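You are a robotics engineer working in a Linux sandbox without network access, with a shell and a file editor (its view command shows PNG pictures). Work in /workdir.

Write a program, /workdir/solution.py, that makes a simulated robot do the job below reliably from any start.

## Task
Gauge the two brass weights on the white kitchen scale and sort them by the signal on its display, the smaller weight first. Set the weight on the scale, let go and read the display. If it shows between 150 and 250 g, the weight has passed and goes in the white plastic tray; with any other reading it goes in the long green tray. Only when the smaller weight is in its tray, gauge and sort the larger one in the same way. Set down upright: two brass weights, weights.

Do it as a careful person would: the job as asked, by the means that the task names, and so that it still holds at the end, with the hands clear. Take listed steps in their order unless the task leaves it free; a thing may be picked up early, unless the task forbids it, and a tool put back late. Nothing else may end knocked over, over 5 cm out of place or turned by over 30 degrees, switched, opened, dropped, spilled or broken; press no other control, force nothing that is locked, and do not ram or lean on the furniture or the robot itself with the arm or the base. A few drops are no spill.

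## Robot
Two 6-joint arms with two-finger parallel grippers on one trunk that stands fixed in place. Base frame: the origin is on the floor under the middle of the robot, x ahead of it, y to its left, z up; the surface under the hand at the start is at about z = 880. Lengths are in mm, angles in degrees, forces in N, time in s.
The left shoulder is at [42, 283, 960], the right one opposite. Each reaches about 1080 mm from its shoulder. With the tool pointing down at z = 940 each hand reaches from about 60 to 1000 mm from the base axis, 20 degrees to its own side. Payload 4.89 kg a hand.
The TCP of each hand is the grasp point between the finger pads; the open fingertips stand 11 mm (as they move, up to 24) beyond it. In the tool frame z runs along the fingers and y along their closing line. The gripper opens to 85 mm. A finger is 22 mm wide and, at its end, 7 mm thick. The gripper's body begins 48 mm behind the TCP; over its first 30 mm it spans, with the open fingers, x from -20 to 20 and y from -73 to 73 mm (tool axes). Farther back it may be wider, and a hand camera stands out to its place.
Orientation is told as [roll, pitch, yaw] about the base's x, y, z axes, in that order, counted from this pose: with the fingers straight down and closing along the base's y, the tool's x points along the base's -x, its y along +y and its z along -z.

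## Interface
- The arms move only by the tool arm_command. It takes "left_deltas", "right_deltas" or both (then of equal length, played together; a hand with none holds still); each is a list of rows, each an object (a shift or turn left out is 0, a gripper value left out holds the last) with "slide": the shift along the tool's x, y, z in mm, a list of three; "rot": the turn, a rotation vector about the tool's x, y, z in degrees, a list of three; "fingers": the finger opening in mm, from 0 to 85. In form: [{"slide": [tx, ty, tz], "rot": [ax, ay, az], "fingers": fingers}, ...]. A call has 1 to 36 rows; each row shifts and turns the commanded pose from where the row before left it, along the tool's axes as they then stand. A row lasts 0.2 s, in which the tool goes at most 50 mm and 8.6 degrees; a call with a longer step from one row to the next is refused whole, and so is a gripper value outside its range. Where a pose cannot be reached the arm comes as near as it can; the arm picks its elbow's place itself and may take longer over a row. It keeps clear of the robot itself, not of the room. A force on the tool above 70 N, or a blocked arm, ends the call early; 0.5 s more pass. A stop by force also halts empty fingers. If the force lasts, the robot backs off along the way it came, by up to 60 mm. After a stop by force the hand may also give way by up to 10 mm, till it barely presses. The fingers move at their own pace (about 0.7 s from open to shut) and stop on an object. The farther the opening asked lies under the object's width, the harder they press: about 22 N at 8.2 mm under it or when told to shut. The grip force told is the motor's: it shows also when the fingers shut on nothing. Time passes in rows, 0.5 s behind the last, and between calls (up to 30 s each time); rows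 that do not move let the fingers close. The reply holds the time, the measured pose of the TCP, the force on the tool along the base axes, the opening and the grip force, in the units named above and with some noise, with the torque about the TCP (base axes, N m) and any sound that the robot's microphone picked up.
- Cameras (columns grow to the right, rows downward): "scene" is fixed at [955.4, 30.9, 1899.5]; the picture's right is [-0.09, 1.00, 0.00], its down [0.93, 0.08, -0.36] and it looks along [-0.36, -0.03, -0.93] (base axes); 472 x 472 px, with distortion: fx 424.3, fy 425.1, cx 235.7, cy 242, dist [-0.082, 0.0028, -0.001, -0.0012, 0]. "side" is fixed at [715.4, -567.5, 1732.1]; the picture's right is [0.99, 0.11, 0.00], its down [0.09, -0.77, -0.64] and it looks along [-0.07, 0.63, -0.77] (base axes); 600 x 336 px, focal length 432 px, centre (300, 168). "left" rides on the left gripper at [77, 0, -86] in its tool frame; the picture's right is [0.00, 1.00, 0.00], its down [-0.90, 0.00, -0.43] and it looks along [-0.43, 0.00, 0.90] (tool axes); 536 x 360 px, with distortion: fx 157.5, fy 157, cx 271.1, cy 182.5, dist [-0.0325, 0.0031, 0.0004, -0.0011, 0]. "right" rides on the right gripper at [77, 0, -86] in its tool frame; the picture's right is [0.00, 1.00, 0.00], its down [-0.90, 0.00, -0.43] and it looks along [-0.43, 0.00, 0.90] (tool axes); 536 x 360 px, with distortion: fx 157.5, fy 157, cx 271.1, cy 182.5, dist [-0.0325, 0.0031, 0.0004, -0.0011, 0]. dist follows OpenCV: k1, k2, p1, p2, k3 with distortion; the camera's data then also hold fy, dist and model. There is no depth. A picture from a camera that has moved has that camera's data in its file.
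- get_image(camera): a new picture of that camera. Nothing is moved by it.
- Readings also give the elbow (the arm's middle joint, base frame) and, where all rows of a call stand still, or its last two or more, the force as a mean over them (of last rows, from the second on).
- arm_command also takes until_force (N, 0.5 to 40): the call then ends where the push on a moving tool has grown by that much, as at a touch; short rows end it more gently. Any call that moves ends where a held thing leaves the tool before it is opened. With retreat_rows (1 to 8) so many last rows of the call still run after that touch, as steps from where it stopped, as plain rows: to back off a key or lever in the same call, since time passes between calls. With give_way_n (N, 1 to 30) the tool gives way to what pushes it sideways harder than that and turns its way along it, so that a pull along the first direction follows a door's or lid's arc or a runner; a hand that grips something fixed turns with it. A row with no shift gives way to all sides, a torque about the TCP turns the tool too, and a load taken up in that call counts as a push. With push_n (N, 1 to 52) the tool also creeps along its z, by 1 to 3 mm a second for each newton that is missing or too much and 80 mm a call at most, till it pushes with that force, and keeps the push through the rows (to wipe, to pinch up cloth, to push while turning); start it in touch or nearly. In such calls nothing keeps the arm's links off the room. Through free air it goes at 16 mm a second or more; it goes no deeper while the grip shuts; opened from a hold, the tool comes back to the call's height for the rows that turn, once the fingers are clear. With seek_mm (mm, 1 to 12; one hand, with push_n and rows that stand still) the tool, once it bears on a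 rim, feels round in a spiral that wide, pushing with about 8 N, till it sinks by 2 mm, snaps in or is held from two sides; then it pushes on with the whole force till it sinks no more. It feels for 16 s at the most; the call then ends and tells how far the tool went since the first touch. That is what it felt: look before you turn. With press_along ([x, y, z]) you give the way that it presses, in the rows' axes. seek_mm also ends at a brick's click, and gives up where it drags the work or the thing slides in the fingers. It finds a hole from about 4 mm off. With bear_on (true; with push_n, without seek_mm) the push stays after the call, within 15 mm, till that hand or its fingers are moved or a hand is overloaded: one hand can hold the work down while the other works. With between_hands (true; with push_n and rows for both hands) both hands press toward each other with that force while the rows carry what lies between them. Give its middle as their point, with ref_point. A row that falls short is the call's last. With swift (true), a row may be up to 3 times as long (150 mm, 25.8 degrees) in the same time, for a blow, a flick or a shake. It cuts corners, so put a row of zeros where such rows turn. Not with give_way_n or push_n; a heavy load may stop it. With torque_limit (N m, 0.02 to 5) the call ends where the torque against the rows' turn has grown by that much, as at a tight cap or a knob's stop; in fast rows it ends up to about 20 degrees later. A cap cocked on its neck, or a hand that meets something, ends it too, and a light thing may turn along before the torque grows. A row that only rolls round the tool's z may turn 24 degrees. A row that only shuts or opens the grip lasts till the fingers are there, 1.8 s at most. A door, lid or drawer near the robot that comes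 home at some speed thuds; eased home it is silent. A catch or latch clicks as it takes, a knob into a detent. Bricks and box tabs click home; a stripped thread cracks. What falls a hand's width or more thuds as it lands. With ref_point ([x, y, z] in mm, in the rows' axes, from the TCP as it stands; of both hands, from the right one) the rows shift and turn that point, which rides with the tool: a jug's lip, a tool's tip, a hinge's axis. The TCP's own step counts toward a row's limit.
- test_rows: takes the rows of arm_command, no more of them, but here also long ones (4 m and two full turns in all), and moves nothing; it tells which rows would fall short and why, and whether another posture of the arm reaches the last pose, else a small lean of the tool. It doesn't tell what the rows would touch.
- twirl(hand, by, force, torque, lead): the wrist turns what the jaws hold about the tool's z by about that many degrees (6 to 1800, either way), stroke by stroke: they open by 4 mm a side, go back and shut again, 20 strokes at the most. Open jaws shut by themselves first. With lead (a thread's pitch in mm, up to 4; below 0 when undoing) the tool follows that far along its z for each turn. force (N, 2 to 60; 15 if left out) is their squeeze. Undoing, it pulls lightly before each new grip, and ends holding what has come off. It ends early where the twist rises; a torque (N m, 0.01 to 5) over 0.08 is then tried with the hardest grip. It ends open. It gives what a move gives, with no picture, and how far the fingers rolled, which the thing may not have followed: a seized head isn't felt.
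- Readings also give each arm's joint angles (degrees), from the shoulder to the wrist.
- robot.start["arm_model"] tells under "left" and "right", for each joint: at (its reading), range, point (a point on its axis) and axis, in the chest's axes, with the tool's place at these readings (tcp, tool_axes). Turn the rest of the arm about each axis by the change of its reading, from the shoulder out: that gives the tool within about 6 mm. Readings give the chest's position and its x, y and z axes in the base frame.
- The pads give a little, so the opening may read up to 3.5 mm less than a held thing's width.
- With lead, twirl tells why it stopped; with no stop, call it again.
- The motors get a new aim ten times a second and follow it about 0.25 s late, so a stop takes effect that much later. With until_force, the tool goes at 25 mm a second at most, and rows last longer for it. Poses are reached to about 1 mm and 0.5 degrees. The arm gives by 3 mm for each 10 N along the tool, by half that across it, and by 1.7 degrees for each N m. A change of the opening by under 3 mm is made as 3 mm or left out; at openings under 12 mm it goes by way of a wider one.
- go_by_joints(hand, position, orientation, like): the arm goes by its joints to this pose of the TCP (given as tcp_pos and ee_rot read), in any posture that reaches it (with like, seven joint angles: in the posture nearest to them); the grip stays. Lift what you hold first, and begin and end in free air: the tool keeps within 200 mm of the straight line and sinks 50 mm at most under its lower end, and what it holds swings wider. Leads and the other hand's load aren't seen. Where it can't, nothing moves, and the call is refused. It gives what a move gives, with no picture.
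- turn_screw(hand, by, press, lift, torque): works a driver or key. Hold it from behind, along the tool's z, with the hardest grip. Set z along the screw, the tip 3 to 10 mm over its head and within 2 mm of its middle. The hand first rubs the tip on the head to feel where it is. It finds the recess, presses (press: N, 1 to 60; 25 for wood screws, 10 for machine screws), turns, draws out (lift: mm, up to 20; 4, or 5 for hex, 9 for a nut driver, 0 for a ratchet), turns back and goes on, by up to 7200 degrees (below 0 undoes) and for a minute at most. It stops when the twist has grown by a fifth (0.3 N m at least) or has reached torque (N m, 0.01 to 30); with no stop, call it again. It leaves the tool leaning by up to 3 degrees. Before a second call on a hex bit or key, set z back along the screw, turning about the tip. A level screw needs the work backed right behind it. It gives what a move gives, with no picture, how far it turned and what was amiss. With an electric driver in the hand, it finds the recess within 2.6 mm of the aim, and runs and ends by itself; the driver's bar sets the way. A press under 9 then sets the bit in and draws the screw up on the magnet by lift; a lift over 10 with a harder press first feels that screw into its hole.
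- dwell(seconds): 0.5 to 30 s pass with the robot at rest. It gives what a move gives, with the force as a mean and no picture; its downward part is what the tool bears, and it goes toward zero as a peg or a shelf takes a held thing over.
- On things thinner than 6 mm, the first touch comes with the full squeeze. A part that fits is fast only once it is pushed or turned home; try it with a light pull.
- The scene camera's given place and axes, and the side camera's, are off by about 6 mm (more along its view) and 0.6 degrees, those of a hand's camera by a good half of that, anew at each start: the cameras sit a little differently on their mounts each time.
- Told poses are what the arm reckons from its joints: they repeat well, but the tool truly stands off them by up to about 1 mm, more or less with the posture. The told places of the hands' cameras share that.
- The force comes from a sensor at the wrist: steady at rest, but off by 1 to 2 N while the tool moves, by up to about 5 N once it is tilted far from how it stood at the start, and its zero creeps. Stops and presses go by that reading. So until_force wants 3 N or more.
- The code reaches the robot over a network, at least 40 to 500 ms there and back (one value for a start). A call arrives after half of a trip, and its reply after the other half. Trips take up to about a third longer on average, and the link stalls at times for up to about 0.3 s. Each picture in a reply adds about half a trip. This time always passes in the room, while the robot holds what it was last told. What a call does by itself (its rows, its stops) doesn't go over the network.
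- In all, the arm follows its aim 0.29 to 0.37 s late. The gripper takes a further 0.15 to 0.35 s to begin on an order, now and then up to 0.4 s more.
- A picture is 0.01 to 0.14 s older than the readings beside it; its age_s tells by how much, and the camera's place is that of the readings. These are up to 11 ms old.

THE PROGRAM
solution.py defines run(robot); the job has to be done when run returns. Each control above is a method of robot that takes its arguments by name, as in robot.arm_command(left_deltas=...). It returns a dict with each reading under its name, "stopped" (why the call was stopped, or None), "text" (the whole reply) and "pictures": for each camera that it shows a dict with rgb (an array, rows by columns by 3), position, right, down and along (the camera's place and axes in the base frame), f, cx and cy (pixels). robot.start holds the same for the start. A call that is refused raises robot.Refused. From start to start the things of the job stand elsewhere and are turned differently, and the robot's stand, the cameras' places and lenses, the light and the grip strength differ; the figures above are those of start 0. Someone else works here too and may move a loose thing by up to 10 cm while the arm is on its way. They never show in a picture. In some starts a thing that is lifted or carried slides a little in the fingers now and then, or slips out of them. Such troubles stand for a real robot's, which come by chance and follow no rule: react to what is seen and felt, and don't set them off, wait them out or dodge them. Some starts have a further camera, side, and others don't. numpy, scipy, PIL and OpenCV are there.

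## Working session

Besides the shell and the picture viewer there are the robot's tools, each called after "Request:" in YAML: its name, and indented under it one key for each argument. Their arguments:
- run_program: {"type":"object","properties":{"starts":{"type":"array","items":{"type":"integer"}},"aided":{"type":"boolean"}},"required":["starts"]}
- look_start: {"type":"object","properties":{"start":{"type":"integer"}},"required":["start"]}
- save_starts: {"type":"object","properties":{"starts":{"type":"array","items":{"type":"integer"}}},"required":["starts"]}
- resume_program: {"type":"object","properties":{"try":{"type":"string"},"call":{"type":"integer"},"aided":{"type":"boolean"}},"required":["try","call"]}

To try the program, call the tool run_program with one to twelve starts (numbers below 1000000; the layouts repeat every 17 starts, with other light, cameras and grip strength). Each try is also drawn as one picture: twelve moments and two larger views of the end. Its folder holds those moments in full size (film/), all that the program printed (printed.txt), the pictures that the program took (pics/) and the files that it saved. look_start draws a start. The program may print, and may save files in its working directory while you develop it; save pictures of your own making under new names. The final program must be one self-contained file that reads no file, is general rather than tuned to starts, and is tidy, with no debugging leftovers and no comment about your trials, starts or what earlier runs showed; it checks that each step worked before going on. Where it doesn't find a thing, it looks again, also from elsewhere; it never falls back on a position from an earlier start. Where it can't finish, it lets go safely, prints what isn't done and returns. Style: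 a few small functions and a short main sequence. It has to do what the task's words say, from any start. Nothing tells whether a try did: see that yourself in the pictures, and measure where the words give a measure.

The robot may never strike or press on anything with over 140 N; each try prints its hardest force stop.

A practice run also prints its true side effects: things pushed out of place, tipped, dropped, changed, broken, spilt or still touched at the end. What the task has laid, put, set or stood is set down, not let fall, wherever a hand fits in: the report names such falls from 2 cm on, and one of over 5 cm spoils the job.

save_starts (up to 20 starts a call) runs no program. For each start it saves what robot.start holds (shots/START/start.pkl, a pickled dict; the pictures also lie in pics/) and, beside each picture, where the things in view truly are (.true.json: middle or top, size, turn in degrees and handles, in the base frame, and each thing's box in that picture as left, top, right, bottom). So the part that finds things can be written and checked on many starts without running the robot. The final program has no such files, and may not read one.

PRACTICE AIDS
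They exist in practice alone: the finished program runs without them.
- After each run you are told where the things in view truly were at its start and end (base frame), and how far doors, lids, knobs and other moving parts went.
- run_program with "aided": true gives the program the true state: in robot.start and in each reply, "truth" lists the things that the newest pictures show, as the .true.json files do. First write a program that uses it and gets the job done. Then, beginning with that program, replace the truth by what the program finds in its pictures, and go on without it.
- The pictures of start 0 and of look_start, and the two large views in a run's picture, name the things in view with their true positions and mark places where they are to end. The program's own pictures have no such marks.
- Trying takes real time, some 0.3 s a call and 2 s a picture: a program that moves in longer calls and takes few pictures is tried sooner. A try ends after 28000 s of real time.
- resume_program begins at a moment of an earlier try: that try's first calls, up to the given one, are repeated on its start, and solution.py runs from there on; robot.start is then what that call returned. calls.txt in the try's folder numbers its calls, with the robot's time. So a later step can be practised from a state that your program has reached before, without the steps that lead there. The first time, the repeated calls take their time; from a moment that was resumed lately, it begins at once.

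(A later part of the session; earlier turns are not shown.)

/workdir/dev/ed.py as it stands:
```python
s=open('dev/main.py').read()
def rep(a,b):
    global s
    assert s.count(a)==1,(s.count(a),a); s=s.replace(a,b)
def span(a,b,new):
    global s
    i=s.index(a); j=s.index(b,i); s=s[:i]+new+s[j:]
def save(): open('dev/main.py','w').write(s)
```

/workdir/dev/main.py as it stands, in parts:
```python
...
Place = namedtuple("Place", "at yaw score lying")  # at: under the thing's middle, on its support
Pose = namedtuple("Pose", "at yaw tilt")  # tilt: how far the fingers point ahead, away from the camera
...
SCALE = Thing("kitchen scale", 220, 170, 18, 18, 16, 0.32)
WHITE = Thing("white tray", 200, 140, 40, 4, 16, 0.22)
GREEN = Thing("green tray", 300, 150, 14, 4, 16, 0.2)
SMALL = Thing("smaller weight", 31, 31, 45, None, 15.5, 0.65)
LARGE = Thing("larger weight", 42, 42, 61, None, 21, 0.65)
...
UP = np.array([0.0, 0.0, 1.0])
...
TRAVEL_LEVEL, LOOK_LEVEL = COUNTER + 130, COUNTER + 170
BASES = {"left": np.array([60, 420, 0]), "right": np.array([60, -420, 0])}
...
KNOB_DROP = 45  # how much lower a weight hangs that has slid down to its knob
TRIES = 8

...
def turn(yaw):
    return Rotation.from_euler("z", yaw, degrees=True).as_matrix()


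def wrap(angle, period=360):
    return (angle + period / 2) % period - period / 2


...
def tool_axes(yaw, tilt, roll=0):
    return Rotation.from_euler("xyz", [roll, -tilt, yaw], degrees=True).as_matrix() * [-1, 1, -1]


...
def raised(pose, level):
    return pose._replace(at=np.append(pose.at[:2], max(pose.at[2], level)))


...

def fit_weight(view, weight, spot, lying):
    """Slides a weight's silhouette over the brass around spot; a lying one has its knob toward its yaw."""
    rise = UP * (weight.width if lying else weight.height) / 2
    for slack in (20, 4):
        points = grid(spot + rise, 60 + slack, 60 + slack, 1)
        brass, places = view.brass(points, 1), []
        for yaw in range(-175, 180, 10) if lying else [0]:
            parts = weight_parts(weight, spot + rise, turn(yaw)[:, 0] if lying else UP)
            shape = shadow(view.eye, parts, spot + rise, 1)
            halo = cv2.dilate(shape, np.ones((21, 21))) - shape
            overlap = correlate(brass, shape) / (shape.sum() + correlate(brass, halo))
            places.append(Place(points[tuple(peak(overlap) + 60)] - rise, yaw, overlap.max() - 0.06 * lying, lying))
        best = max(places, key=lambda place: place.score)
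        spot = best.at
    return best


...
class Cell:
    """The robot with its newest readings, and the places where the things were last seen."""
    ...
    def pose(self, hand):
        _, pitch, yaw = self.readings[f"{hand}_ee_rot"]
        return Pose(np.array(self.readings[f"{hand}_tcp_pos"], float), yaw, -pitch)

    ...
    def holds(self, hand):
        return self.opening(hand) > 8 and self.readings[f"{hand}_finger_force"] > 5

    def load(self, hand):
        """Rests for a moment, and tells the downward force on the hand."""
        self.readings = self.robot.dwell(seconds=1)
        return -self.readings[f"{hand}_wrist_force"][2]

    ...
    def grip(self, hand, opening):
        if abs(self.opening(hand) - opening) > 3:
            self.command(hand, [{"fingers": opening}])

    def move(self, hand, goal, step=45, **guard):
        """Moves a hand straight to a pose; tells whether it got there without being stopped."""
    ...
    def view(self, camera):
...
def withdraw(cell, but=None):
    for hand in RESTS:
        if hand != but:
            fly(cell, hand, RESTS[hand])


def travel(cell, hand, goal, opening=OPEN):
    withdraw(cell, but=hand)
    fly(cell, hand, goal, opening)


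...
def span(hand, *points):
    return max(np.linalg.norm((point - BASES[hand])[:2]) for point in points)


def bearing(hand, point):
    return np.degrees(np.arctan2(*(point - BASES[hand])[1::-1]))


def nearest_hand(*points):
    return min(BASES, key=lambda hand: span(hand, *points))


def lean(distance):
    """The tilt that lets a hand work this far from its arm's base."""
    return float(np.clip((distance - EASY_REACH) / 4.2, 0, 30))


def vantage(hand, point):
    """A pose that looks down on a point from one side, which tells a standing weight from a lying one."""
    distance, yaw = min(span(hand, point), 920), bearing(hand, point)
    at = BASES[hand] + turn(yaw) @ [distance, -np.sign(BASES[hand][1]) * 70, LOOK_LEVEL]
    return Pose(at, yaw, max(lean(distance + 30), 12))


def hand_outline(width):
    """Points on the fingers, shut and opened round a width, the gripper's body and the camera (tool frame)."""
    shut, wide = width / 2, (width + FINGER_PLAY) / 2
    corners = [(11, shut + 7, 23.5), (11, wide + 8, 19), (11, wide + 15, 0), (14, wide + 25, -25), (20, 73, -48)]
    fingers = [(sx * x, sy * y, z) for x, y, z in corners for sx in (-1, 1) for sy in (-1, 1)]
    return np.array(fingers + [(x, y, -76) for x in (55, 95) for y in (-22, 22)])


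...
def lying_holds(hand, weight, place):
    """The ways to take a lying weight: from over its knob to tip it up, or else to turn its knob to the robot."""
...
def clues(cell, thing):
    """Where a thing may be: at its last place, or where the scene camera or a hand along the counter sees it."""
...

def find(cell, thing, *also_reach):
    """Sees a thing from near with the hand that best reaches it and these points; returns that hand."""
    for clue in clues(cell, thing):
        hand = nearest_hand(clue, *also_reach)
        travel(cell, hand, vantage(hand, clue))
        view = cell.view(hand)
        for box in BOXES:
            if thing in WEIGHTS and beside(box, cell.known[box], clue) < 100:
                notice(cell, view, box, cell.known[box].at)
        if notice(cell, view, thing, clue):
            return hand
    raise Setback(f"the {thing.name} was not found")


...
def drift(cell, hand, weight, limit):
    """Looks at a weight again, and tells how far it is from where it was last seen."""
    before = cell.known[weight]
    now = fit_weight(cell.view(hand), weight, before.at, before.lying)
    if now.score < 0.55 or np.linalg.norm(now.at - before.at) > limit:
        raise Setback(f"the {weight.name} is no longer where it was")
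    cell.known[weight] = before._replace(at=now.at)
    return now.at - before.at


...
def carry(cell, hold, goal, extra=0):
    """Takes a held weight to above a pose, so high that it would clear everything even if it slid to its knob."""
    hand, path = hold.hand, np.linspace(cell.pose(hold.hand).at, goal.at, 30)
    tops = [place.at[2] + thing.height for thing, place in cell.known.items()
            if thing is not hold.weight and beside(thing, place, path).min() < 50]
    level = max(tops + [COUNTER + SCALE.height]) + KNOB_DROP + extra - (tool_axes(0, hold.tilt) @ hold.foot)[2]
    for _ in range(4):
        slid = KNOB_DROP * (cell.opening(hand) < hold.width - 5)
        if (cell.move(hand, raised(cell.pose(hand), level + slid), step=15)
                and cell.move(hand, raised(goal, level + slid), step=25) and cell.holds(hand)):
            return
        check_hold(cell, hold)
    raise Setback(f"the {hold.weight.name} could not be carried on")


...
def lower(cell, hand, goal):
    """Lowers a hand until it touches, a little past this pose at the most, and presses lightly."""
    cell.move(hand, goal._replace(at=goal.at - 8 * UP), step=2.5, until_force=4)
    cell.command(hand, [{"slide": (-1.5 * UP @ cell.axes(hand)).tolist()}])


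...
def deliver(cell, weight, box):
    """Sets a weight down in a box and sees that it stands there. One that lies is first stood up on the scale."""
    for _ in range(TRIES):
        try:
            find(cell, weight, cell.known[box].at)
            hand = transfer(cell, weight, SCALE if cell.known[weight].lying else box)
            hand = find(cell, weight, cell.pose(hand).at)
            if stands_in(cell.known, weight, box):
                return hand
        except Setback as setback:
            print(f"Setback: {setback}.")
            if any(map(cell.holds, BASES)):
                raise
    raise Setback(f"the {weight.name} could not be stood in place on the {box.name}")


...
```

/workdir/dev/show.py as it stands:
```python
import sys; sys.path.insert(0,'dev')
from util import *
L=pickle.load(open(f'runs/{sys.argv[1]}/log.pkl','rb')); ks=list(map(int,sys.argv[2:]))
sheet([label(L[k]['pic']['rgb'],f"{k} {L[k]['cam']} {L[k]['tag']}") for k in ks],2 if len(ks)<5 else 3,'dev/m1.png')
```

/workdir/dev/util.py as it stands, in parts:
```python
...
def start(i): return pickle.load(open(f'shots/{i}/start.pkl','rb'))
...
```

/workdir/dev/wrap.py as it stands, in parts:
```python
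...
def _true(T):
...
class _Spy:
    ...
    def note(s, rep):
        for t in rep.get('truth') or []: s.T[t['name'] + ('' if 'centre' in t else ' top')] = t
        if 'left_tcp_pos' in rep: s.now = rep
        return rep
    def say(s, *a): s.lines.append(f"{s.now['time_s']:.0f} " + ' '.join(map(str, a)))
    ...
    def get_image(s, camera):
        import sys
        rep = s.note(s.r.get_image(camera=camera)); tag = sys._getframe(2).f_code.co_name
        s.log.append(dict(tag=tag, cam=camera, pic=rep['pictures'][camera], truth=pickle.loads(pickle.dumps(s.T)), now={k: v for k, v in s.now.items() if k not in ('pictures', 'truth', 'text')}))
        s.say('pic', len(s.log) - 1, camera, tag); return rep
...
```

View /workdir/runs/014_start16/film.png

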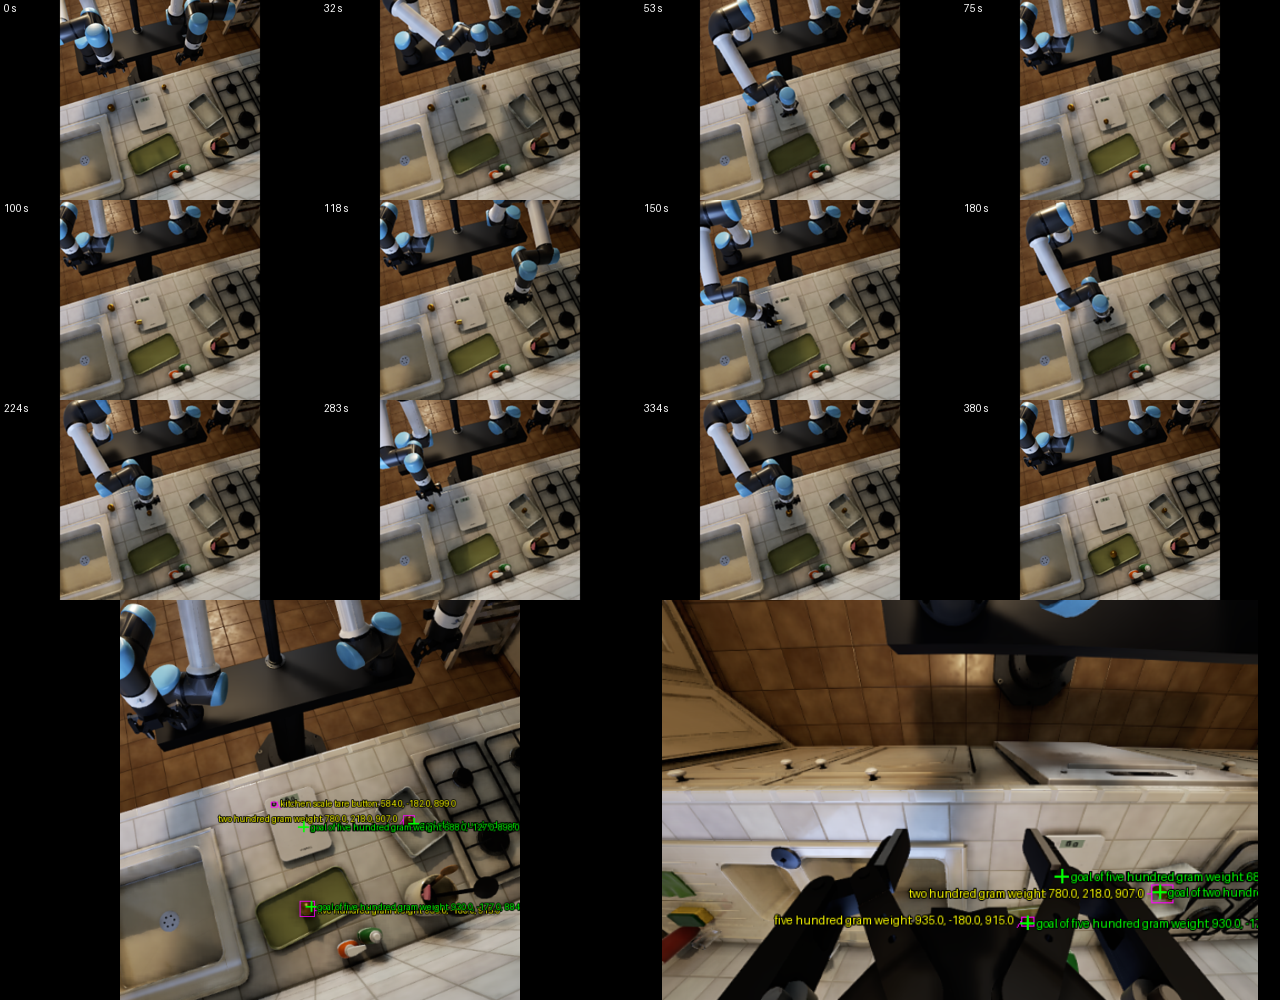

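```bash
cd /workdir && cat > dev/e2.py <<'EOF'
import sys; sys.path.insert(0,'dev')
from ed import *
rep("TRIES = 8","TRIES = 12")
rep('''def fit_weight(view, weight, spot, lying):
    """Slides a weight's silhouette over the brass around spot; a lying one has its knob toward its yaw."""''','''def fit_weight(view, weight, spot, lying, yaws=range(-175, 180, 10)):
    """Slides a weight's silhouette over the brass around spot; a lying one has its knob toward one of yaws."""''')
rep("for yaw in range(-175, 180, 10) if lying else [0]:","for yaw in yaws if lying else [0]:")
rep("fit_weight(cell.view(hand), weight, before.at, before.lying)","fit_weight(cell.view(hand), weight, before.at, before.lying, [before.yaw])")
rep('''        if (cell.move(hand, raised(cell.pose(hand), level + slid), step=15)
                and cell.move(hand, raised(goal, level + slid), step=25) and cell.holds(hand)):
            return
''','''        legs = (raised(cell.pose(hand), level + slid), 15), (raised(goal, level + slid), 25)
        if all(cell.move(hand, pose, step) and cell.holds(hand) for pose, step in legs):
            return
''')
save()
EOF
python3 dev/e2.py
cat > dev/top.py <<'EOF'

# ---- test: lay a weight down somewhere first ----
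def _lay(robot, weight, box, offset, knob):
    cell = Cell(robot); withdraw(cell); robot.get_image(camera='scene'); K = _true(robot.T); cell.known = K
    spot = K[box].at + turn(K[box].yaw if box is SCALE else wrap(K[box].yaw, 180)) @ np.array(offset, float)
    pan = K[SCALE].at + turn(K[SCALE].yaw) @ [18, 0, 18]
    h = nearest_hand(K[weight].at, pan); h2 = nearest_hand(pan, spot)
    swing = min((0, 90, 180, 270), key=lambda s: abs(wrap(knob + 180 + s - bearing(h2, spot))))
    y0 = -wrap(swing) / 2 if swing != 180 else (90 if h == 'left' else -90)
    lay = [hd for hd, c in lying_holds(h, weight, Place(pan, y0 + 180, 1, True))][0]
    g = Pose(K[weight].at - tool_axes(lay.yaw, -55) @ lay.foot + 2 * UP, lay.yaw, -55)
    travel(cell, h, g, weight.width + 30); cell.grip(h, 0); cell.move(h, raised(g, 1010), 15); cell.move(h, raised(lay.grasp, 1010), 25)
    cell.move(h, raised(lay.grasp, lay.grasp.at[2] + 15), 15); lower(cell, h, lay.grasp); cell.grip(h, weight.width + 24)
    hd = list(lying_holds(h2, weight, Place(pan, y0 + 180, 1, True)))[swing // 90][0]
    travel(cell, h2, hd.grasp, hd.width + 24); cell.grip(h2, 0); cell.move(h2, raised(hd.grasp, 1010), 15)
    yaw = wrap(knob + 180 + swing); rel = Pose(spot - tool_axes(yaw, 30) @ hd.foot, yaw, 30)
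    cell.move(h2, raised(rel, 1010), 25); cell.move(h2, raised(rel, rel.at[2] + 15), 15); lower(cell, h2, rel); cell.grip(h2, hd.width + 10)
    withdraw(cell); robot.say('LAID', weight.name, spot.round().tolist(), knob, 'swing', swing)
_CASES = [(SMALL, GREEN, (0, 0, 4), 0), (SMALL, WHITE, (0, 0, 4), 90), (LARGE, GREEN, (60, 0, 4), 100), (LARGE, WHITE, (20, 0, 4), 20),
          (SMALL, SCALE, (30, 150, 0), 10), (LARGE, SCALE, (-170, -120, 0), 170), (SMALL, WHITE, (0, 35, 4), 0), (LARGE, GREEN, (-90, 10, 4), 200)]
_run0 = _run
def _run(robot):
    if robot.start['time_s'] < 1:
        for k in range(17):
            s = pickle.load(open(f'/workdir/shots/{k}/start.pkl', 'rb')) if False else None
        _lay(robot, *_CASES[_case(robot)])
    robot.start = robot.now; _run0(robot)
def _case(robot):
    key = np.array(robot.start['left_tcp_pos'])
    return min(_KEYS, key=lambda k: np.linalg.norm(key - _KEYS[k])) % len(_CASES)
EOF
python3 - <<'EOF'
import pickle
K={k:list(pickle.load(open(f'/workdir/shots/{k}/start.pkl','rb'))['left_tcp_pos']) for k in range(17)}
print({k:list(pickle.load(open(f'/workdir/shots/{k}/start.pkl','rb'))['left_tcp_pos']) for k in (0,17,34,1,18)})
s=open('/workdir/dev/top.py').read().replace("""        for k in range(17):
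            s = pickle.load(open(f'/workdir/shots/{k}/start.pkl', 'rb')) if False else None
""","")
open('/workdir/dev/top.py','w').write(s+f"_KEYS = {K}\n")
EOF
cat dev/main.py dev/wrap.py dev/top.py > solution.py && python3 -c "import solution" && echo ok
```

```text
{0: [514.4, 223.2, 1197.0], 17: [514.4, 223.0, 1210.8], 34: [552.4, 257.8, 1148.0], 1: [520.5, 207.6, 1118.5], 18: [522.9, 202.0, 1190.4]}
ok
```

Request:
run_program:
  starts: [0,1,2,3]
  aided: true

```text
start 0: the program ran to its end; ended at 279 s after 177 calls; force stops 0; side effects: weight tipped; picture: runs/015_start0/film.png
truly, at the start (base frame, mm): two hundred gram weight middle [576.0, 70.0, 903.0], turned 168.0 degrees; kitchen scale pan top [688.0, -66.0, 898.0], turned -90.0 degrees; tablet tub top [737.0, 233.0, 884.0], turned -9.0 degrees; five hundred gram weight middle [545.0, -237.0, 911.0], turned 84.0 degrees; sponge dish top [925.0, -26.0, 884.0], turned -90.0 degrees; kitchen scale tare button middle [584.0, -121.0, 899.0], slid to -0.0 (shut 0.0, open 2.0); kitchen scale middle [670.0, -66.0, 889.0], turned -90.0 degrees; tablet tub middle [737.0, 233.0, 900.0], turned -9.0 degrees
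truly, at the end (base frame, mm): two hundred gram weight middle [924.0, -27.0, 899.0], turned 90.0 degrees; kitchen scale pan top [688.0, -66.0, 898.0], turned -90.0 degrees; tablet tub top [737.0, 233.0, 884.0], turned -9.0 degrees; five hundred gram weight middle [545.0, -237.0, 911.0], turned 84.0 degrees; sponge dish top [925.0, -26.0, 884.0], turned -90.0 degrees; dishwasher power button middle [426.0, 276.0, 795.0], slid to -0.0 (shut 0.0, open 3.0); kitchen scale tare button middle [584.0, -121.0, 899.0], slid to -0.0 (shut 0.0, open 2.0)
truly, parts that move: kitchen scale tare button slides from 0 (shut) to 2 (open) mm: -0 at the start, -0 to -0 on the way, -0 at the end; soap dispenser pump slides from 0 (shut) to 13 (open) mm: -0 at the start, -0 to -0 on the way, -0 at the end; dishwasher power button slides from 0 (shut) to 3 (open) mm: -0 at the start, -0 to -0 on the way, -0 at the end
Setback: the smaller weight is no longer where it was.
Setback: the smaller weight is no longer where it was.
Setback: the smaller weight is no longer where it was.
Setback: the smaller weight is no longer where it was.
Setback: the smaller weight is no longer where it was.
Setback: the smaller weight is no longer where it was.
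Setback: the smaller weight is no longer where it was.
Setback: the smaller weight is no longer where it was.
Setback: the smaller weight is no longer where it was.
Setback: the smaller weight is no longer where it was.
Setback: the smaller weight is no longer where it was.
Setback: the smaller weight is no longer where it was.
Not done: sorting the smaller weight and sorting the larger weight; the smaller weight could not be stood in place on the kitchen scale.

start 1: the program ran to its end; ended at 334 s after 160 calls; force stops 0; side effects: none; picture: runs/015_start1/film.png
truly, at the start (base frame, mm): two hundred gram weight middle [579.0, 167.0, 903.0], turned 14.0 degrees; kitchen scale pan top [688.0, -146.0, 898.0], turned -90.0 degrees; tablet tub top [754.0, 234.0, 884.0], turned 35.0 degrees; five hundred gram weight middle [558.0, -280.0, 911.0], turned -6.0 degrees; sponge dish top [925.0, -106.0, 884.0], turned -90.0 degrees; kitchen scale tare button middle [584.0, -201.0, 899.0], slid to -0.0 (shut 0.0, open 2.0); tablet tub middle [754.0, 234.0, 900.0], turned 35.0 degrees; kitchen scale middle [670.0, -146.0, 889.0], turned -90.0 degrees
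truly, at the end (base frame, mm): two hundred gram weight middle [752.0, 230.0, 907.0], turned 168.0 degrees; kitchen scale pan top [688.0, -146.0, 898.0], turned -90.0 degrees; tablet tub top [754.0, 234.0, 884.0], turned 35.0 degrees; five hundred gram weight middle [928.0, -114.0, 915.0], turned -11.0 degrees; sponge dish top [925.0, -106.0, 884.0], turned -90.0 degrees; kitchen scale tare button middle [584.0, -201.0, 899.0], slid to -0.0 (shut 0.0, open 2.0); dishwasher power button middle [426.0, 276.0, 795.0], slid to -0.0 (shut 0.0, open 3.0)
truly, parts that move: kitchen scale tare button slides from 0 (shut) to 2 (open) mm: -0 at the start, -0 to -0 on the way, -0 at the end; soap dispenser pump slides from 0 (shut) to 13 (open) mm: -0 at the start, -0 to -0 on the way, -0 at the end; dishwasher start button slides from 0 (shut) to 3 (open) mm: -0 at the start, -0 to -0 on the way, -0 at the end; dishwasher power button slides from 0 (shut) to 3 (open) mm: -0 at the start, -0 to -0 on the way, -0 at the end
The smaller weight read 200 g and stands in the white tray.
The larger weight read 500 g and stands in the green tray.

start 2: the program ran to its end; ended at 293 s after 178 calls; force stops 0; side effects: none; picture: runs/015_start2/film.png
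truly, at the start (base frame, mm): two hundred gram weight middle [578.0, 375.0, 903.0], turned -41.0 degrees; kitchen scale pan top [738.0, 69.0, 898.0], turned -90.0 degrees; tablet tub top [749.0, 243.0, 884.0], turned -2.0 degrees; five hundred gram weight middle [573.0, -86.0, 911.0], turned -161.0 degrees; sponge dish top [986.0, 51.0, 884.0], turned 86.0 degrees; tablet tub middle [749.0, 243.0, 900.0], turned -2.0 degrees; kitchen scale tare button middle [634.0, 14.0, 899.0], slid to -0.0 (shut 0.0, open 2.0); kitchen scale middle [720.0, 69.0, 889.0], turned -90.0 degrees
truly, at the end (base frame, mm): two hundred gram weight middle [751.0, 239.0, 907.0], turned -54.0 degrees; kitchen scale pan top [738.0, 69.0, 898.0], turned -90.0 degrees; tablet tub top [749.0, 243.0, 884.0], turned -2.0 degrees; five hundred gram weight middle [964.0, 73.0, 915.0], turned 146.0 degrees; sponge dish top [988.0, 33.0, 884.0], turned 86.0 degrees; dishwasher power button middle [476.0, 326.0, 795.0], slid to -0.0 (shut 0.0, open 3.0)
truly, parts that move: kitchen scale tare button slides from 0 (shut) to 2 (open) mm: -0 at the start, -0 to -0 on the way, -0 at the end; soap dispenser pump slides from 0 (shut) to 13 (open) mm: -0 at the start, -0 to -0 on the way, -0 at the end; dishwasher power button slides from 0 (shut) to 3 (open) mm: -0 at the start, -0 to -0 on the way, -0 at the end; dishwasher start button slides from 0 (shut) to 3 (open) mm: -0 at the start, -0 to -0 on the way, -0 at the end
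The smaller weight read 200 g and stands in the white tray.
Setback: the larger weight slipped out of the fingers.
Setback: the larger weight is no longer where it was.
Setback: the fingers did not get round the larger weight.
The larger weight read 500 g and stands in the green tray.

start 3: the program ran to its end; ended at 276 s after 142 calls; force stops 0; side effects: none; picture: runs/015_start3/film.png
truly, at the start (base frame, mm): two hundred gram weight middle [556.0, 309.0, 903.0], turned 48.0 degrees; kitchen scale pan top [671.0, 20.0, 898.0], turned -90.0 degrees; tablet tub top [675.0, 255.0, 884.0], turned 95.0 degrees; five hundred gram weight middle [552.0, -124.0, 911.0], turned -155.0 degrees; sponge dish top [908.0, 60.0, 884.0], turned -90.0 degrees; kitchen scale tare button middle [567.0, -35.0, 899.0], slid to -0.0 (shut 0.0, open 2.0); tablet tub middle [675.0, 255.0, 900.0], turned 95.0 degrees; kitchen scale middle [653.0, 20.0, 889.0], turned -90.0 degrees
truly, at the end (base frame, mm): two hundred gram weight middle [673.0, 232.0, 907.0], turned 50.0 degrees; kitchen scale pan top [671.0, 20.0, 898.0], turned -90.0 degrees; tablet tub top [681.0, 236.0, 884.0], turned 95.0 degrees; five hundred gram weight middle [911.0, 59.0, 915.0], turned -137.0 degrees; sponge dish top [908.0, 60.0, 884.0], turned -90.0 degrees; dishwasher power button middle [476.0, 326.0, 795.0], slid to -0.0 (shut 0.0, open 3.0); tablet tub middle [681.0, 236.0, 900.0], turned 95.0 degrees
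truly, parts that move: kitchen scale tare button slides from 0 (shut) to 2 (open) mm: -0 at the start, -0 to -0 on the way, -0 at the end; soap dispenser pump slides from 0 (shut) to 13 (open) mm: -0 at the start, -0 to -0 on the way, -0 at the end; dishwasher power button slides from 0 (shut) to 3 (open) mm: -0 at the start, -0 to -0 on the way, -0 at the end; dishwasher start button slides from 0 (shut) to 3 (open) mm: -0 at the start, -0 to -0 on the way, -0 at the end; dishwasher door turns from 0 (shut) to 89 (open) degrees: -0 at the start, -0 to -0 on the way, -0 at the end
The smaller weight read 200 g and stands in the white tray.
The larger weight read 500 g and stands in the green tray.
```

```bash
cd /workdir && cat > dev/tr.py <<'EOF'
import sys,re
L=open(f'runs/{sys.argv[1]}/trace.txt').read().split('\n'); a,b=float(sys.argv[2]),float(sys.argv[3])
for l in L:
    if l and a<=float(l.split()[0])<=b:
        l=re.sub(r'\.0(?=[,\] ])','',l); l=re.sub(r'stopped in row (\d+) \(\w+ hand\):',r'STOP\1',l)
        if len(sys.argv)>4 and not re.search(sys.argv[4],l): continue
        print(l[:140])
EOF
python3 dev/tr.py 015_start0 0 120 'LAID|see|pic'; echo; python3 dev/tr.py 015_start1 0 150 'LAID|LYING|STOP|dwell'; echo; python3 dev/tr.py 015_start2 0 300 'LAID|larger|STOP|dwell';  echo; python3 dev/tr.py 015_start3 0 300 'LAID|larger|STOP|dwell'
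```

```text
4 pic 0 scene _run
57 LAID smaller weight [925, -26, 884] 0 swing 180
57 pic 1 scene overview
57   see box kitchen scale [660, -62, 880] 0 0.51  err [-10, 4, 0] 0.0
57   see box white tray [730, 232, 880] 170 0.54  err [-7, -0, 0] -1.0
57   see box green tray [920, -22, 880] 90 0.55  err [-5, 4, 0] 0.0
57   see weight smaller weight [431, 161, 880] 65 0.49 LYING err [-493, 188, 3] True
57   see weight larger weight [534, -233, 880] 0 0.87  err [-11, 4, 0] False
57   see weight smaller weight [431, 161, 880] 65 0.49 LYING err [-493, 188, 3] True
57   see weight larger weight [534, -233, 880] 0 0.87  err [-11, 4, 0] False
67 pic 2 right find
67   see box kitchen scale [670, -65, 880] 0 0.59  err [0, 1, 0] 0.0
74 pic 3 left find
74   see box white tray [735, 228, 880] 170 0.20  err [-2, -6, 0] -1.0
83 pic 4 right find
83   see box green tray [930, -25, 880] 90 0.47  err [5, 1, 0] 0.0
88 pic 5 scene overview
88   see box kitchen scale [660, -62, 880] 0 0.51  err [-10, 4, 0] 0.0
88   see box white tray [730, 232, 880] 170 0.54  err [-7, -0, 0] -1.0
88   see box green tray [920, -22, 880] 90 0.55  err [-5, 4, 0] 0.0
88   see weight smaller weight [431, 161, 880] 65 0.49 LYING err [-493, 188, 3] True
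88   see weight larger weight [534, -233, 880] 0 0.87  err [-11, 4, 0] False
88   see weight smaller weight [431, 161, 880] 65 0.49 LYING err [-493, 188, 3] True
88   see weight larger weight [534, -233, 880] 0 0.87  err [-11, 4, 0] False
96 pic 6 left clues
96   see weight smaller weight [902, -20, 884] 175 0.72 LYING err [-22, 7, 7] True
106 pic 7 right find
106   see box green tray [930, -22, 880] 90 0.45  err [5, 4, 0] 0.0
106   see weight smaller weight [916, -24, 884] 0 0.82  err [-8, 3, 7] True
108 pic 8 right find
108   see box green tray [930, -25, 880] 90 0.47  err [5, 1, 0] 0.0
108   see weight smaller weight [916, -24, 884] 0 0.80  err [-8, 3, 7] True
113 pic 9 right drift
113   see drift smaller weight [913, -29, 884] 0 0.78  err [-11, -2, 7] True
117 pic 10 right drift
117   see drift smaller weight [898, -34, 884] 0 0.66  err [-26, -7, 7] True

28 arm right 10 [684.2, -142.2, 928.3] [0.4, -30.2, -45.3] F [0, 1.7, 0.1] w 30.4 34.6 STOP10 the force on the tool changed by as much as wa
58 arm left 10 [745.8, 233.7, 913.9] [0, -30.1, -0.2] F [0.4, 0.6, -0.4] w 45.1 34.2 STOP10 the force on the tool changed by as much as was 
68 LAID smaller weight [754, 234, 884] 90 swing 90
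109   see weight smaller weight [750, 234, 884] 95 0.79 LYING err [-5, 0, 2] True
112   see weight smaller weight [755, 234, 884] 85 0.79 LYING err [0, 0, 2] True
115   see weight smaller weight [754, 234, 884] 85 0.80 LYING err [-1, 0, 2] True
123   see drift smaller weight [755, 234, 884] 85 0.83 LYING err [0, 0, 2] True
126   see drift smaller weight [754, 238, 884] 85 0.76 LYING err [-1, 4, 2] True
143 dwell [(-2, 30.4), (0.3, 84.7)]
150 arm left 31 [690.5, -129.4, 927.1] [0, 55.3, 59.9] F [-1.1, -1.2, -0.1] w 30.4 34.6 STOP30 the force on the tool changed by as much as w

16 arm left 20 [624.6, -35.5, 1010.7] [0.2, 29.7, 28.2] F [-0.1, 1.1, 1.4] w 9.2 1.9 STOP7 the held thing left the tool; the commanded pose 
23 arm left 10 [738.1, 69.2, 924.5] [0, -29.9, -45.2] F [0.4, -1.2, 1.3] w 0 25 STOP10 the force on the tool changed by as much as was asked
44 arm left 10 [984.9, 109.8, 910.3] [0.1, -30.1, 10.3] F [1.4, -2.1, 1] w 0 21.7 STOP10 the force on the tool changed by as much as was ask
55 LAID larger weight [990, 111, 884] 100 swing 90
55   see weight larger weight [779, -279, 880] 15 0.75 LYING err [5, -3, 1] True
55   see weight larger weight [779, -279, 880] 15 0.75 LYING err [5, -3, 1] True
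77   see weight larger weight [469, 497, 880] 0 0.57  err [-305, 773, 1] True
96 dwell [(-1.3, 30.4), (-0.3, 85.1)]
102 arm left 30 [741, 70.2, 927.8] [0, 0.1, -30.1] F [0.1, -0.1, -0.6] w 30.4 34.7 STOP30 the force on the tool changed by as much as was as
104 dwell [(2.9, 30.4), (-0.3, 85.1)]
139 dwell [(-2.1, 30.4), (-0.1, 85.1)]
146 arm left 36 [751.3, 240, 913.3] [0, 0, -15.2] F [0, -0.5, -1.2] w 30.4 34.6 STOP35 the force on the tool changed by as much as was asked
149 dwell [(2.1, 30.4), (-1, 85.1)]
163   see weight larger weight [773, -275, 880] 15 0.70 LYING err [-1, 1, 1] True
168   see drift larger weight [773, -274, 880] 15 0.79 LYING err [-1, 2, 1] True
172   see drift larger weight [772, -272, 880] 15 0.74 LYING err [-2, 4, 1] True
178 arm right 24 [757.5, -110.5, 972.7] [0.1, -29.8, 2.7] F [-1.6, -0.3, -1.2] w 28.7 1.4 STOP12 the held thing left the tool; the commanded
180 dwell [(-0.4, 85.1), (-1.1, 0.0)]
184   see weight larger weight [800, -160, 880] 75 0.82 LYING err [-0, 0, 1] True
189   see drift larger weight [794, -184, 880] 75 0.30 LYING err [-2, 40, 6] True
192   see weight larger weight [788, -256, 880] 0 0.72  err [2, -6, 8] True
196   see drift larger weight [788, -262, 880] 0 0.72  err [2, -12, 8] True
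200 arm right 14 [788.7, -261.5, 929.3] [0.2, 0.1, 12.7] F [-0.8, 0.6, -0.2] w 66.3 0.4 STOP13 the force on the tool changed by as much as w
204   see weight larger weight [784, -252, 880] 115 0.82 LYING err [-2, -0, 9] True
210   see drift larger weight [786, -248, 880] 115 0.81 LYING err [-0, 4, 9] True
214   see drift larger weight [784, -246, 880] 115 0.78 LYING err [-2, 6, 9] True
224 dwell [(0, 85.1), (-7.5, 41.2)]
228 arm right 22 [742.9, 61.9, 934.6] [0, 55, -75] F [1.5, 0.2, -6.1] w 41.2 34.6 STOP19 the force on the tool changed by as much as was ask
231 dwell [(0, 85.1), (-3, 41.2)]
242   see weight larger weight [742, 68, 898] 0 0.94  err [2, -0, 0] False
246   see weight larger weight [740, 70, 898] 0 0.95  err [-0, 1, 0] False
250   see weight larger weight [740, 70, 898] 0 0.95  err [-0, 0, 0] False
254   see weight larger weight [742, 68, 898] 0 0.95  err [2, -0, 0] False
259   see drift larger weight [744, 70, 898] 0 0.95  err [2, 0, 0] False
262   see drift larger weight [742, 70, 898] 0 0.82  err [2, 2, 0] False
266 arm left 4 [740.6, 71.2, 974.8] [-0.4, -29.9, -27.1] F [0.8, -1.8, -0.4] w 31.4 0 STOP4 the held thing left the tool; the commanded pose
268 dwell [(0.1, 25.7), (-0.4, 85.1)]
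274 dwell [(-5, 25.7), (-0.6, 85.1)]
279 arm left 36 [964.6, 73.7, 961.8] [-0.2, -29.6, -29.6] F [1.5, -2.1, -2.8] w 25.7 34.5 STOP26 the force on the tool changed by as much as
282 dwell [(0.2, 25.7), (-0.9, 85.1)]
288   see weight larger weight [967, 73, 884] 0 0.86  err [3, -0, 0] False
292   see weight larger weight [970, 68, 884] 0 0.75  err [6, -5, 0] False
292   see weight larger weight [970, 68, 884] 0 0.75  err [6, -5, 0] False

27 arm left 10 [671.6, 19.7, 924] [0, -30.3, 90.2] F [-0.1, 0.1, 1.6] w 0 22.3 STOP10 the force on the tool changed by as much as was asked;
52 arm left 10 [666.8, 231.6, 909.9] [0.1, -29.9, 19.9] F [-1, 1, 2.9] w 0 20.8 STOP10 the force on the tool changed by as much as was asked
60 LAID larger weight [677, 235, 884] 20 swing 180
60   see weight larger weight [535, -222, 880] 0 0.89  err [-7, 1, 0] False
60   see weight larger weight [535, -222, 880] 0 0.89  err [-7, 1, 0] False
84   see weight larger weight [436, 377, 880] 85 0.52 LYING err [-106, 600, 0] False
106 dwell [(-1.9, 30.4), (-0.3, 85.3)]
113 arm left 31 [669.6, 21.4, 927.7] [-0.1, 0.1, -29.7] F [-0.4, -0.5, -1.1] w 30.4 32.5 STOP30 the force on the tool changed by as much as 
115 dwell [(2.8, 30.4), (-0.3, 85.3)]
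155 dwell [(-1.4, 30.4), (0.2, 85.3)]
163 arm left 36 [673.3, 231.8, 913.5] [-0.1, 0, -14.7] F [-0.1, 0.3, -0.8] w 30.4 31.6 STOP35 the force on the tool changed by as much as wa
166 dwell [(3.2, 30.4), (0, 85.3)]
178   see weight larger weight [540, -222, 880] 0 0.89  err [-2, 1, 0] False
183   see drift larger weight [541, -223, 880] 0 0.95  err [-1, 0, 0] False
187   see drift larger weight [540, -223, 880] 0 0.96  err [-2, 0, 0] False
199 dwell [(-0.2, 85.3), (-5.5, 41.2)]
204 arm right 22 [671, 19.6, 927.9] [0.1, 0.1, 30.2] F [-0.3, 0, -2.5] w 41.2 31.8 STOP22 the force on the tool changed by as much as was as
207 dwell [(-0.2, 85.3), (-0.7, 41.2)]
218   see weight larger weight [670, 20, 898] 0 0.96  err [-2, 0, 0] False
223   see weight larger weight [672, 20, 898] 0 0.95  err [-0, 0, 0] False
227   see weight larger weight [670, 20, 898] 0 0.95  err [-2, 0, 0] False
232   see weight larger weight [672, 19, 898] 0 0.95  err [-0, -1, 0] False
239   see drift larger weight [672, 21, 898] 0 0.90  err [-0, 1, 0] False
243   see drift larger weight [672, 21, 898] 0 0.80  err [-0, 1, 0] False
253 dwell [(-4.7, 41.6), (-0.1, 85.3)]
259 arm left 27 [908, 61.1, 914.9] [-0.1, -19.8, -30.1] F [-1.6, 1, -1.4] w 41.6 31.6 STOP27 the force on the tool changed by as much as was
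262 dwell [(0.5, 41.6), (-0.5, 85.3)]
270   see weight larger weight [912, 58, 884] 0 0.84  err [1, -1, 0] False
276   see weight larger weight [902, 60, 884] 0 0.86  err [-9, 1, 0] False
276   see weight larger weight [902, 60, 884] 0 0.86  err [-9, 1, 0] False
```

```bash
cd /workdir && python3 - <<'EOF'
import pickle,glob
for d in sorted(glob.glob('runs/01[1-5]_*')):
    L=pickle.load(open(d+'/log.pkl','rb')); last={}
    for i,e in enumerate(L):
        for n in ('tablet tub top','sponge dish top','kitchen scale pan top'):
            if n in e['truth']:
                p=e['truth'][n]['top'][:2]+[e['truth'][n]['yaw']]
                if n in last and max(abs(a-b) for a,b in zip(p,last[n]))>1.5: print(d,i,e['tag'],e['now']['time_s'],n,last[n],p)
                last[n]=p
EOF
python3 dev/tr.py 015_start3 28 60; python3 dev/tr.py 015_start2 30 55
```

```text
runs/015_start2 1 overview 54.6 sponge dish top [986.0, 51.0, 86.0] [988.0, 33.0, 86.0]
runs/015_start3 1 overview 60.0 tablet tub top [675.0, 255.0, 95.0] [681.0, 236.0, 95.0]
28 arm left 1 [671.5, 19.7, 924] [-0.1, -30.4, 90.3] F [-0.7, 0.6, 5.9] w 0 22.1 
30 arm left 1 [671.5, 19.6, 924.1] [0, -30.4, 90.2] F [0, 0, 1.1] w 65.9 0 
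31 arm left 2 [671.3, 19.5, 1008.1] [-0.1, -30.2, 90.2] F [0.1, -0.5, 0.4] w 65.9 0 
37 arm left 26 [671.1, 30.6, 1010.4] [-0.1, -29.8, -90] F [-0.2, -0.9, -0.3] w 65.9 0.1 
39 arm left 2 [670.6, 29.9, 928] [-0.1, -30.4, -90] F [-1, -0.7, -0.2] w 65.9 0 
41 arm left 1 [670.7, 30.1, 927.9] [0, -30.4, -90] F [-0.8, -0.7, -0.2] w 0 21 
43 arm left 6 [670.9, 29.9, 1010.4] [-0.2, -29.7, -89.9] F [-0.7, -1.2, -0.9] w 0 20.4 
47 arm left 16 [666.4, 231.1, 1009.5] [-0.3, -30.3, 20.5] F [-1.3, 0.4, 1.4] w 0 19.8 
49 arm left 6 [666.5, 231.7, 928.7] [0.1, -29.9, 19.9] F [-1.8, 0.3, 2.2] w 0 20.6 
52 arm left 10 [666.8, 231.6, 909.9] [0.1, -29.9, 19.9] F [-1, 1, 2.9] w 0 20.8 STOP10 the force on the tool changed by as much as was asked
53 arm left 1 [666.8, 231.6, 909.9] [0.1, -30, 19.9] F [-1.4, 1.3, 4.9] w 0 22.2 
54 arm left 1 [667.2, 232.4, 907.8] [0.1, -30.1, 19.9] F [-1.6, 0.5, 2] w 51.9 0.1 
56 arm left 3 [667.6, 232.5, 1011.1] [0, -30.1, 19.9] F [-1.5, 0.3, 2] w 51.9 0.2 
57 arm left 1 [667.7, 232.5, 1011] [0, -30.1, 19.9] F [-1.9, 0.7, 1.8] w 84.8 0.1 
60 arm left 9 [380, 399.8, 1149.7] [-0.1, -0.2, 0.1] F [0.3, -0.3, -0.6] w 85.3 0.1 
60 LAID larger weight [677, 235, 884] 20 swing 180
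60 pic 1 scene overview
60   see box kitchen scale [645, 20, 880] 0 0.53  err [-8, 0, 0] 0.0
60   see box white tray [672, 232, 880] 95 0.63  err [-8, -4, 0] 0.0
60   see box green tray [905, 62, 880] 90 0.59  err [-3, 2, 0] 0.0
60   see weight smaller weight [546, 308, 880] 0 0.92  err [-10, -1, 0] False
60   see weight larger weight [535, -222, 880] 0 0.89  err [-7, 1, 0] False
60   see weight smaller weight [546, 308, 880] 0 0.92  err [-10, -1, 0] False
60   see weight larger weight [535, -222, 880] 0 0.89  err [-7, 1, 0] False
31 arm left 13 [734.9, 65.6, 1010] [-0.4, -29.8, 45.3] F [1.4, -1.8, 0.6] w 85.1 0.1 
32 arm left 2 [733.9, 65.5, 928.5] [0.1, -30, 45] F [1.4, -2.3, -0.1] w 85.1 0.1 
34 arm left 1 [733.9, 65.5, 928.2] [0.1, -29.9, 45] F [1.6, -2.2, -0.1] w 0 21.9 
36 arm left 6 [733.9, 65.4, 1010.1] [0.1, -29.9, 45] F [1.5, -1.7, -0.7] w 0 21.7 
39 arm left 11 [985.2, 108, 1011] [0.1, -30.2, 9.8] F [0.9, -2.1, -0.1] w 0 22.2 
40 arm left 1 [984.8, 110.4, 1009.5] [0.1, -30.2, 9.8] F [0.7, -2, 0.2] w 0 21.5 
42 arm left 6 [985.4, 109.7, 929.4] [-0.2, -29.8, 9.9] F [0.9, -2.6, -0.2] w 0 21.9 
44 arm left 10 [984.9, 109.8, 910.3] [0.1, -30.1, 10.3] F [1.4, -2.1, 1] w 0 21.7 STOP10 the force on the tool changed by as much as was ask
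45 arm left 1 [984.8, 109.8, 910.3] [0.1, -30.1, 10.3] F [1.3, -1.9, 3.3] w 0 25.1 
47 arm left 1 [984.7, 110.1, 909] [0.2, -30, 10.2] F [0.8, -1.9, -0.1] w 71.6 0.1 
48 arm left 3 [984.5, 109.7, 1010] [0.2, -30, 10.2] F [1.1, -2.3, -0.5] w 71.3 0 
50 arm left 1 [984.3, 109.8, 1010.2] [0.2, -30, 10.2] F [1, -2.1, -0.5] w 85.1 0.1 
54 arm left 16 [380.1, 401.5, 1148.3] [-0.3, -0.6, -0.2] F [0, -0.2, 0.1] w 85.1 0.1 
55 arm left 1 [380.8, 400.5, 1150.7] [0.2, 0.6, 0.2] F [0.3, -0.6, 0.2] w 85.1 0.1 
55 LAID larger weight [990, 111, 884] 100 swing 90
55 pic 1 scene overview
55   see box kitchen scale [728, 65, 880] 0 0.57  err [8, -4, 0] 0.0
55   see box white tray [752, 235, 880] 177.5 0.58  err [4, -8, 0] -0.5
55   see box green tray [998, 30, 880] 85 0.50  err [10, -3, 0] -1.0
55   see weight smaller weight [585, 365, 880] 0 0.82  err [7, -10, 0] False
55   see weight larger weight [779, -279, 880] 15 0.75 LYING err [5, -3, 1] True
55   see weight smaller weight [585, 365, 880] 0 0.82  err [7, -10, 0] False
55   see weight larger weight [779, -279, 880] 15 0.75 LYING err [5, -3, 1] True
```

```bash
cd /workdir && python3 dev/show.py 015_start0 6 7 9 10
```

```text
(no output)
```

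View /workdir/dev/m1.png

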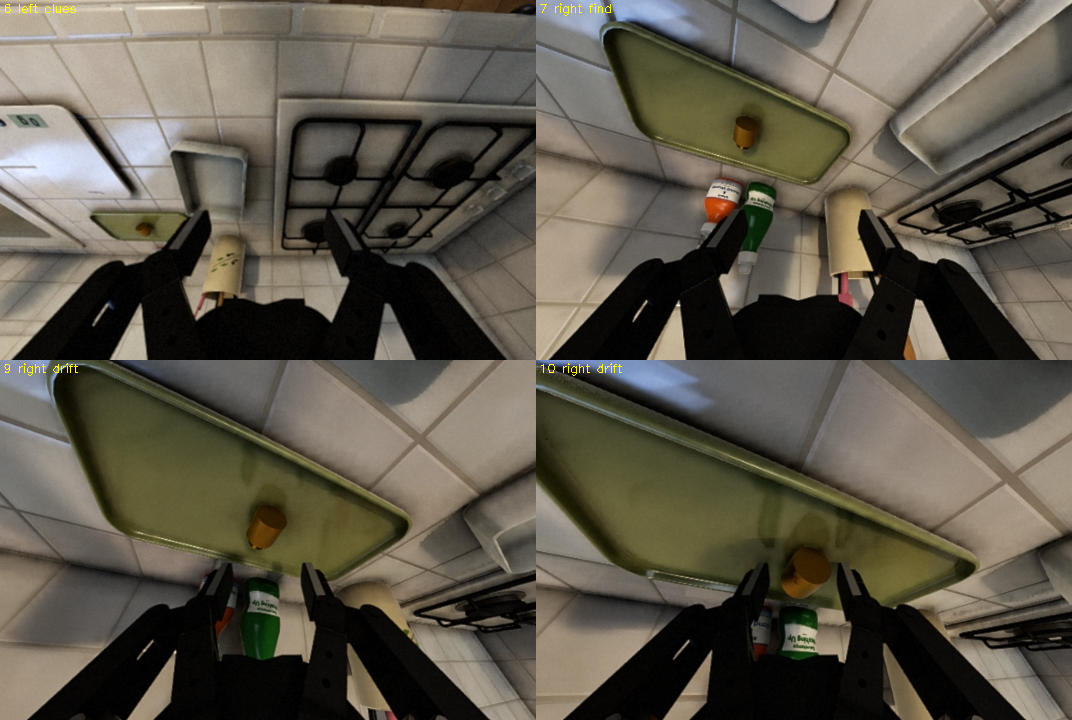

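```bash
cd /workdir && cat > dev/e3.py <<'EOF'
import sys; sys.path.insert(0,'dev')
from ed import *
span('def vantage','def hand_outline','''def vantage(hand, point, attempt):
    """A pose that looks down on a point, from another side at each attempt."""
    distance, yaw = min(span(hand, point), 920), bearing(hand, point)
    aside = np.sign(BASES[hand][1]) * (-70, 30)[attempt % 2]
    return Pose(BASES[hand] + turn(yaw) @ [distance, aside, LOOK_LEVEL], yaw, max(lean(distance + 30), 12))


''')
rep('''def find(cell, thing, *also_reach):
    """Sees a thing from near with the hand that best reaches it and these points; returns that hand."""
    for clue in clues(cell, thing):
        hand = nearest_hand(clue, *also_reach)
        travel(cell, hand, vantage(hand, clue))
''','''def find(cell, thing, *also_reach, attempt=0):
    """Sees a thing from near with the hand that best reaches it and these points; returns that hand."""
    for look, clue in enumerate(clues(cell, thing), attempt):
        hand = nearest_hand(clue, *also_reach)
        travel(cell, hand, vantage(hand, clue, look))
''')
rep('''    for _ in range(TRIES):
        try:
            find(cell, weight, cell.known[box].at)
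''','''    for attempt in range(TRIES):
        try:
            find(cell, weight, cell.known[box].at, attempt=attempt)
''')
save()
EOF
python3 dev/e3.py; cat dev/main.py dev/wrap.py dev/top.py > solution.py && python3 -c "import solution" && echo ok
```

```text
ok
```

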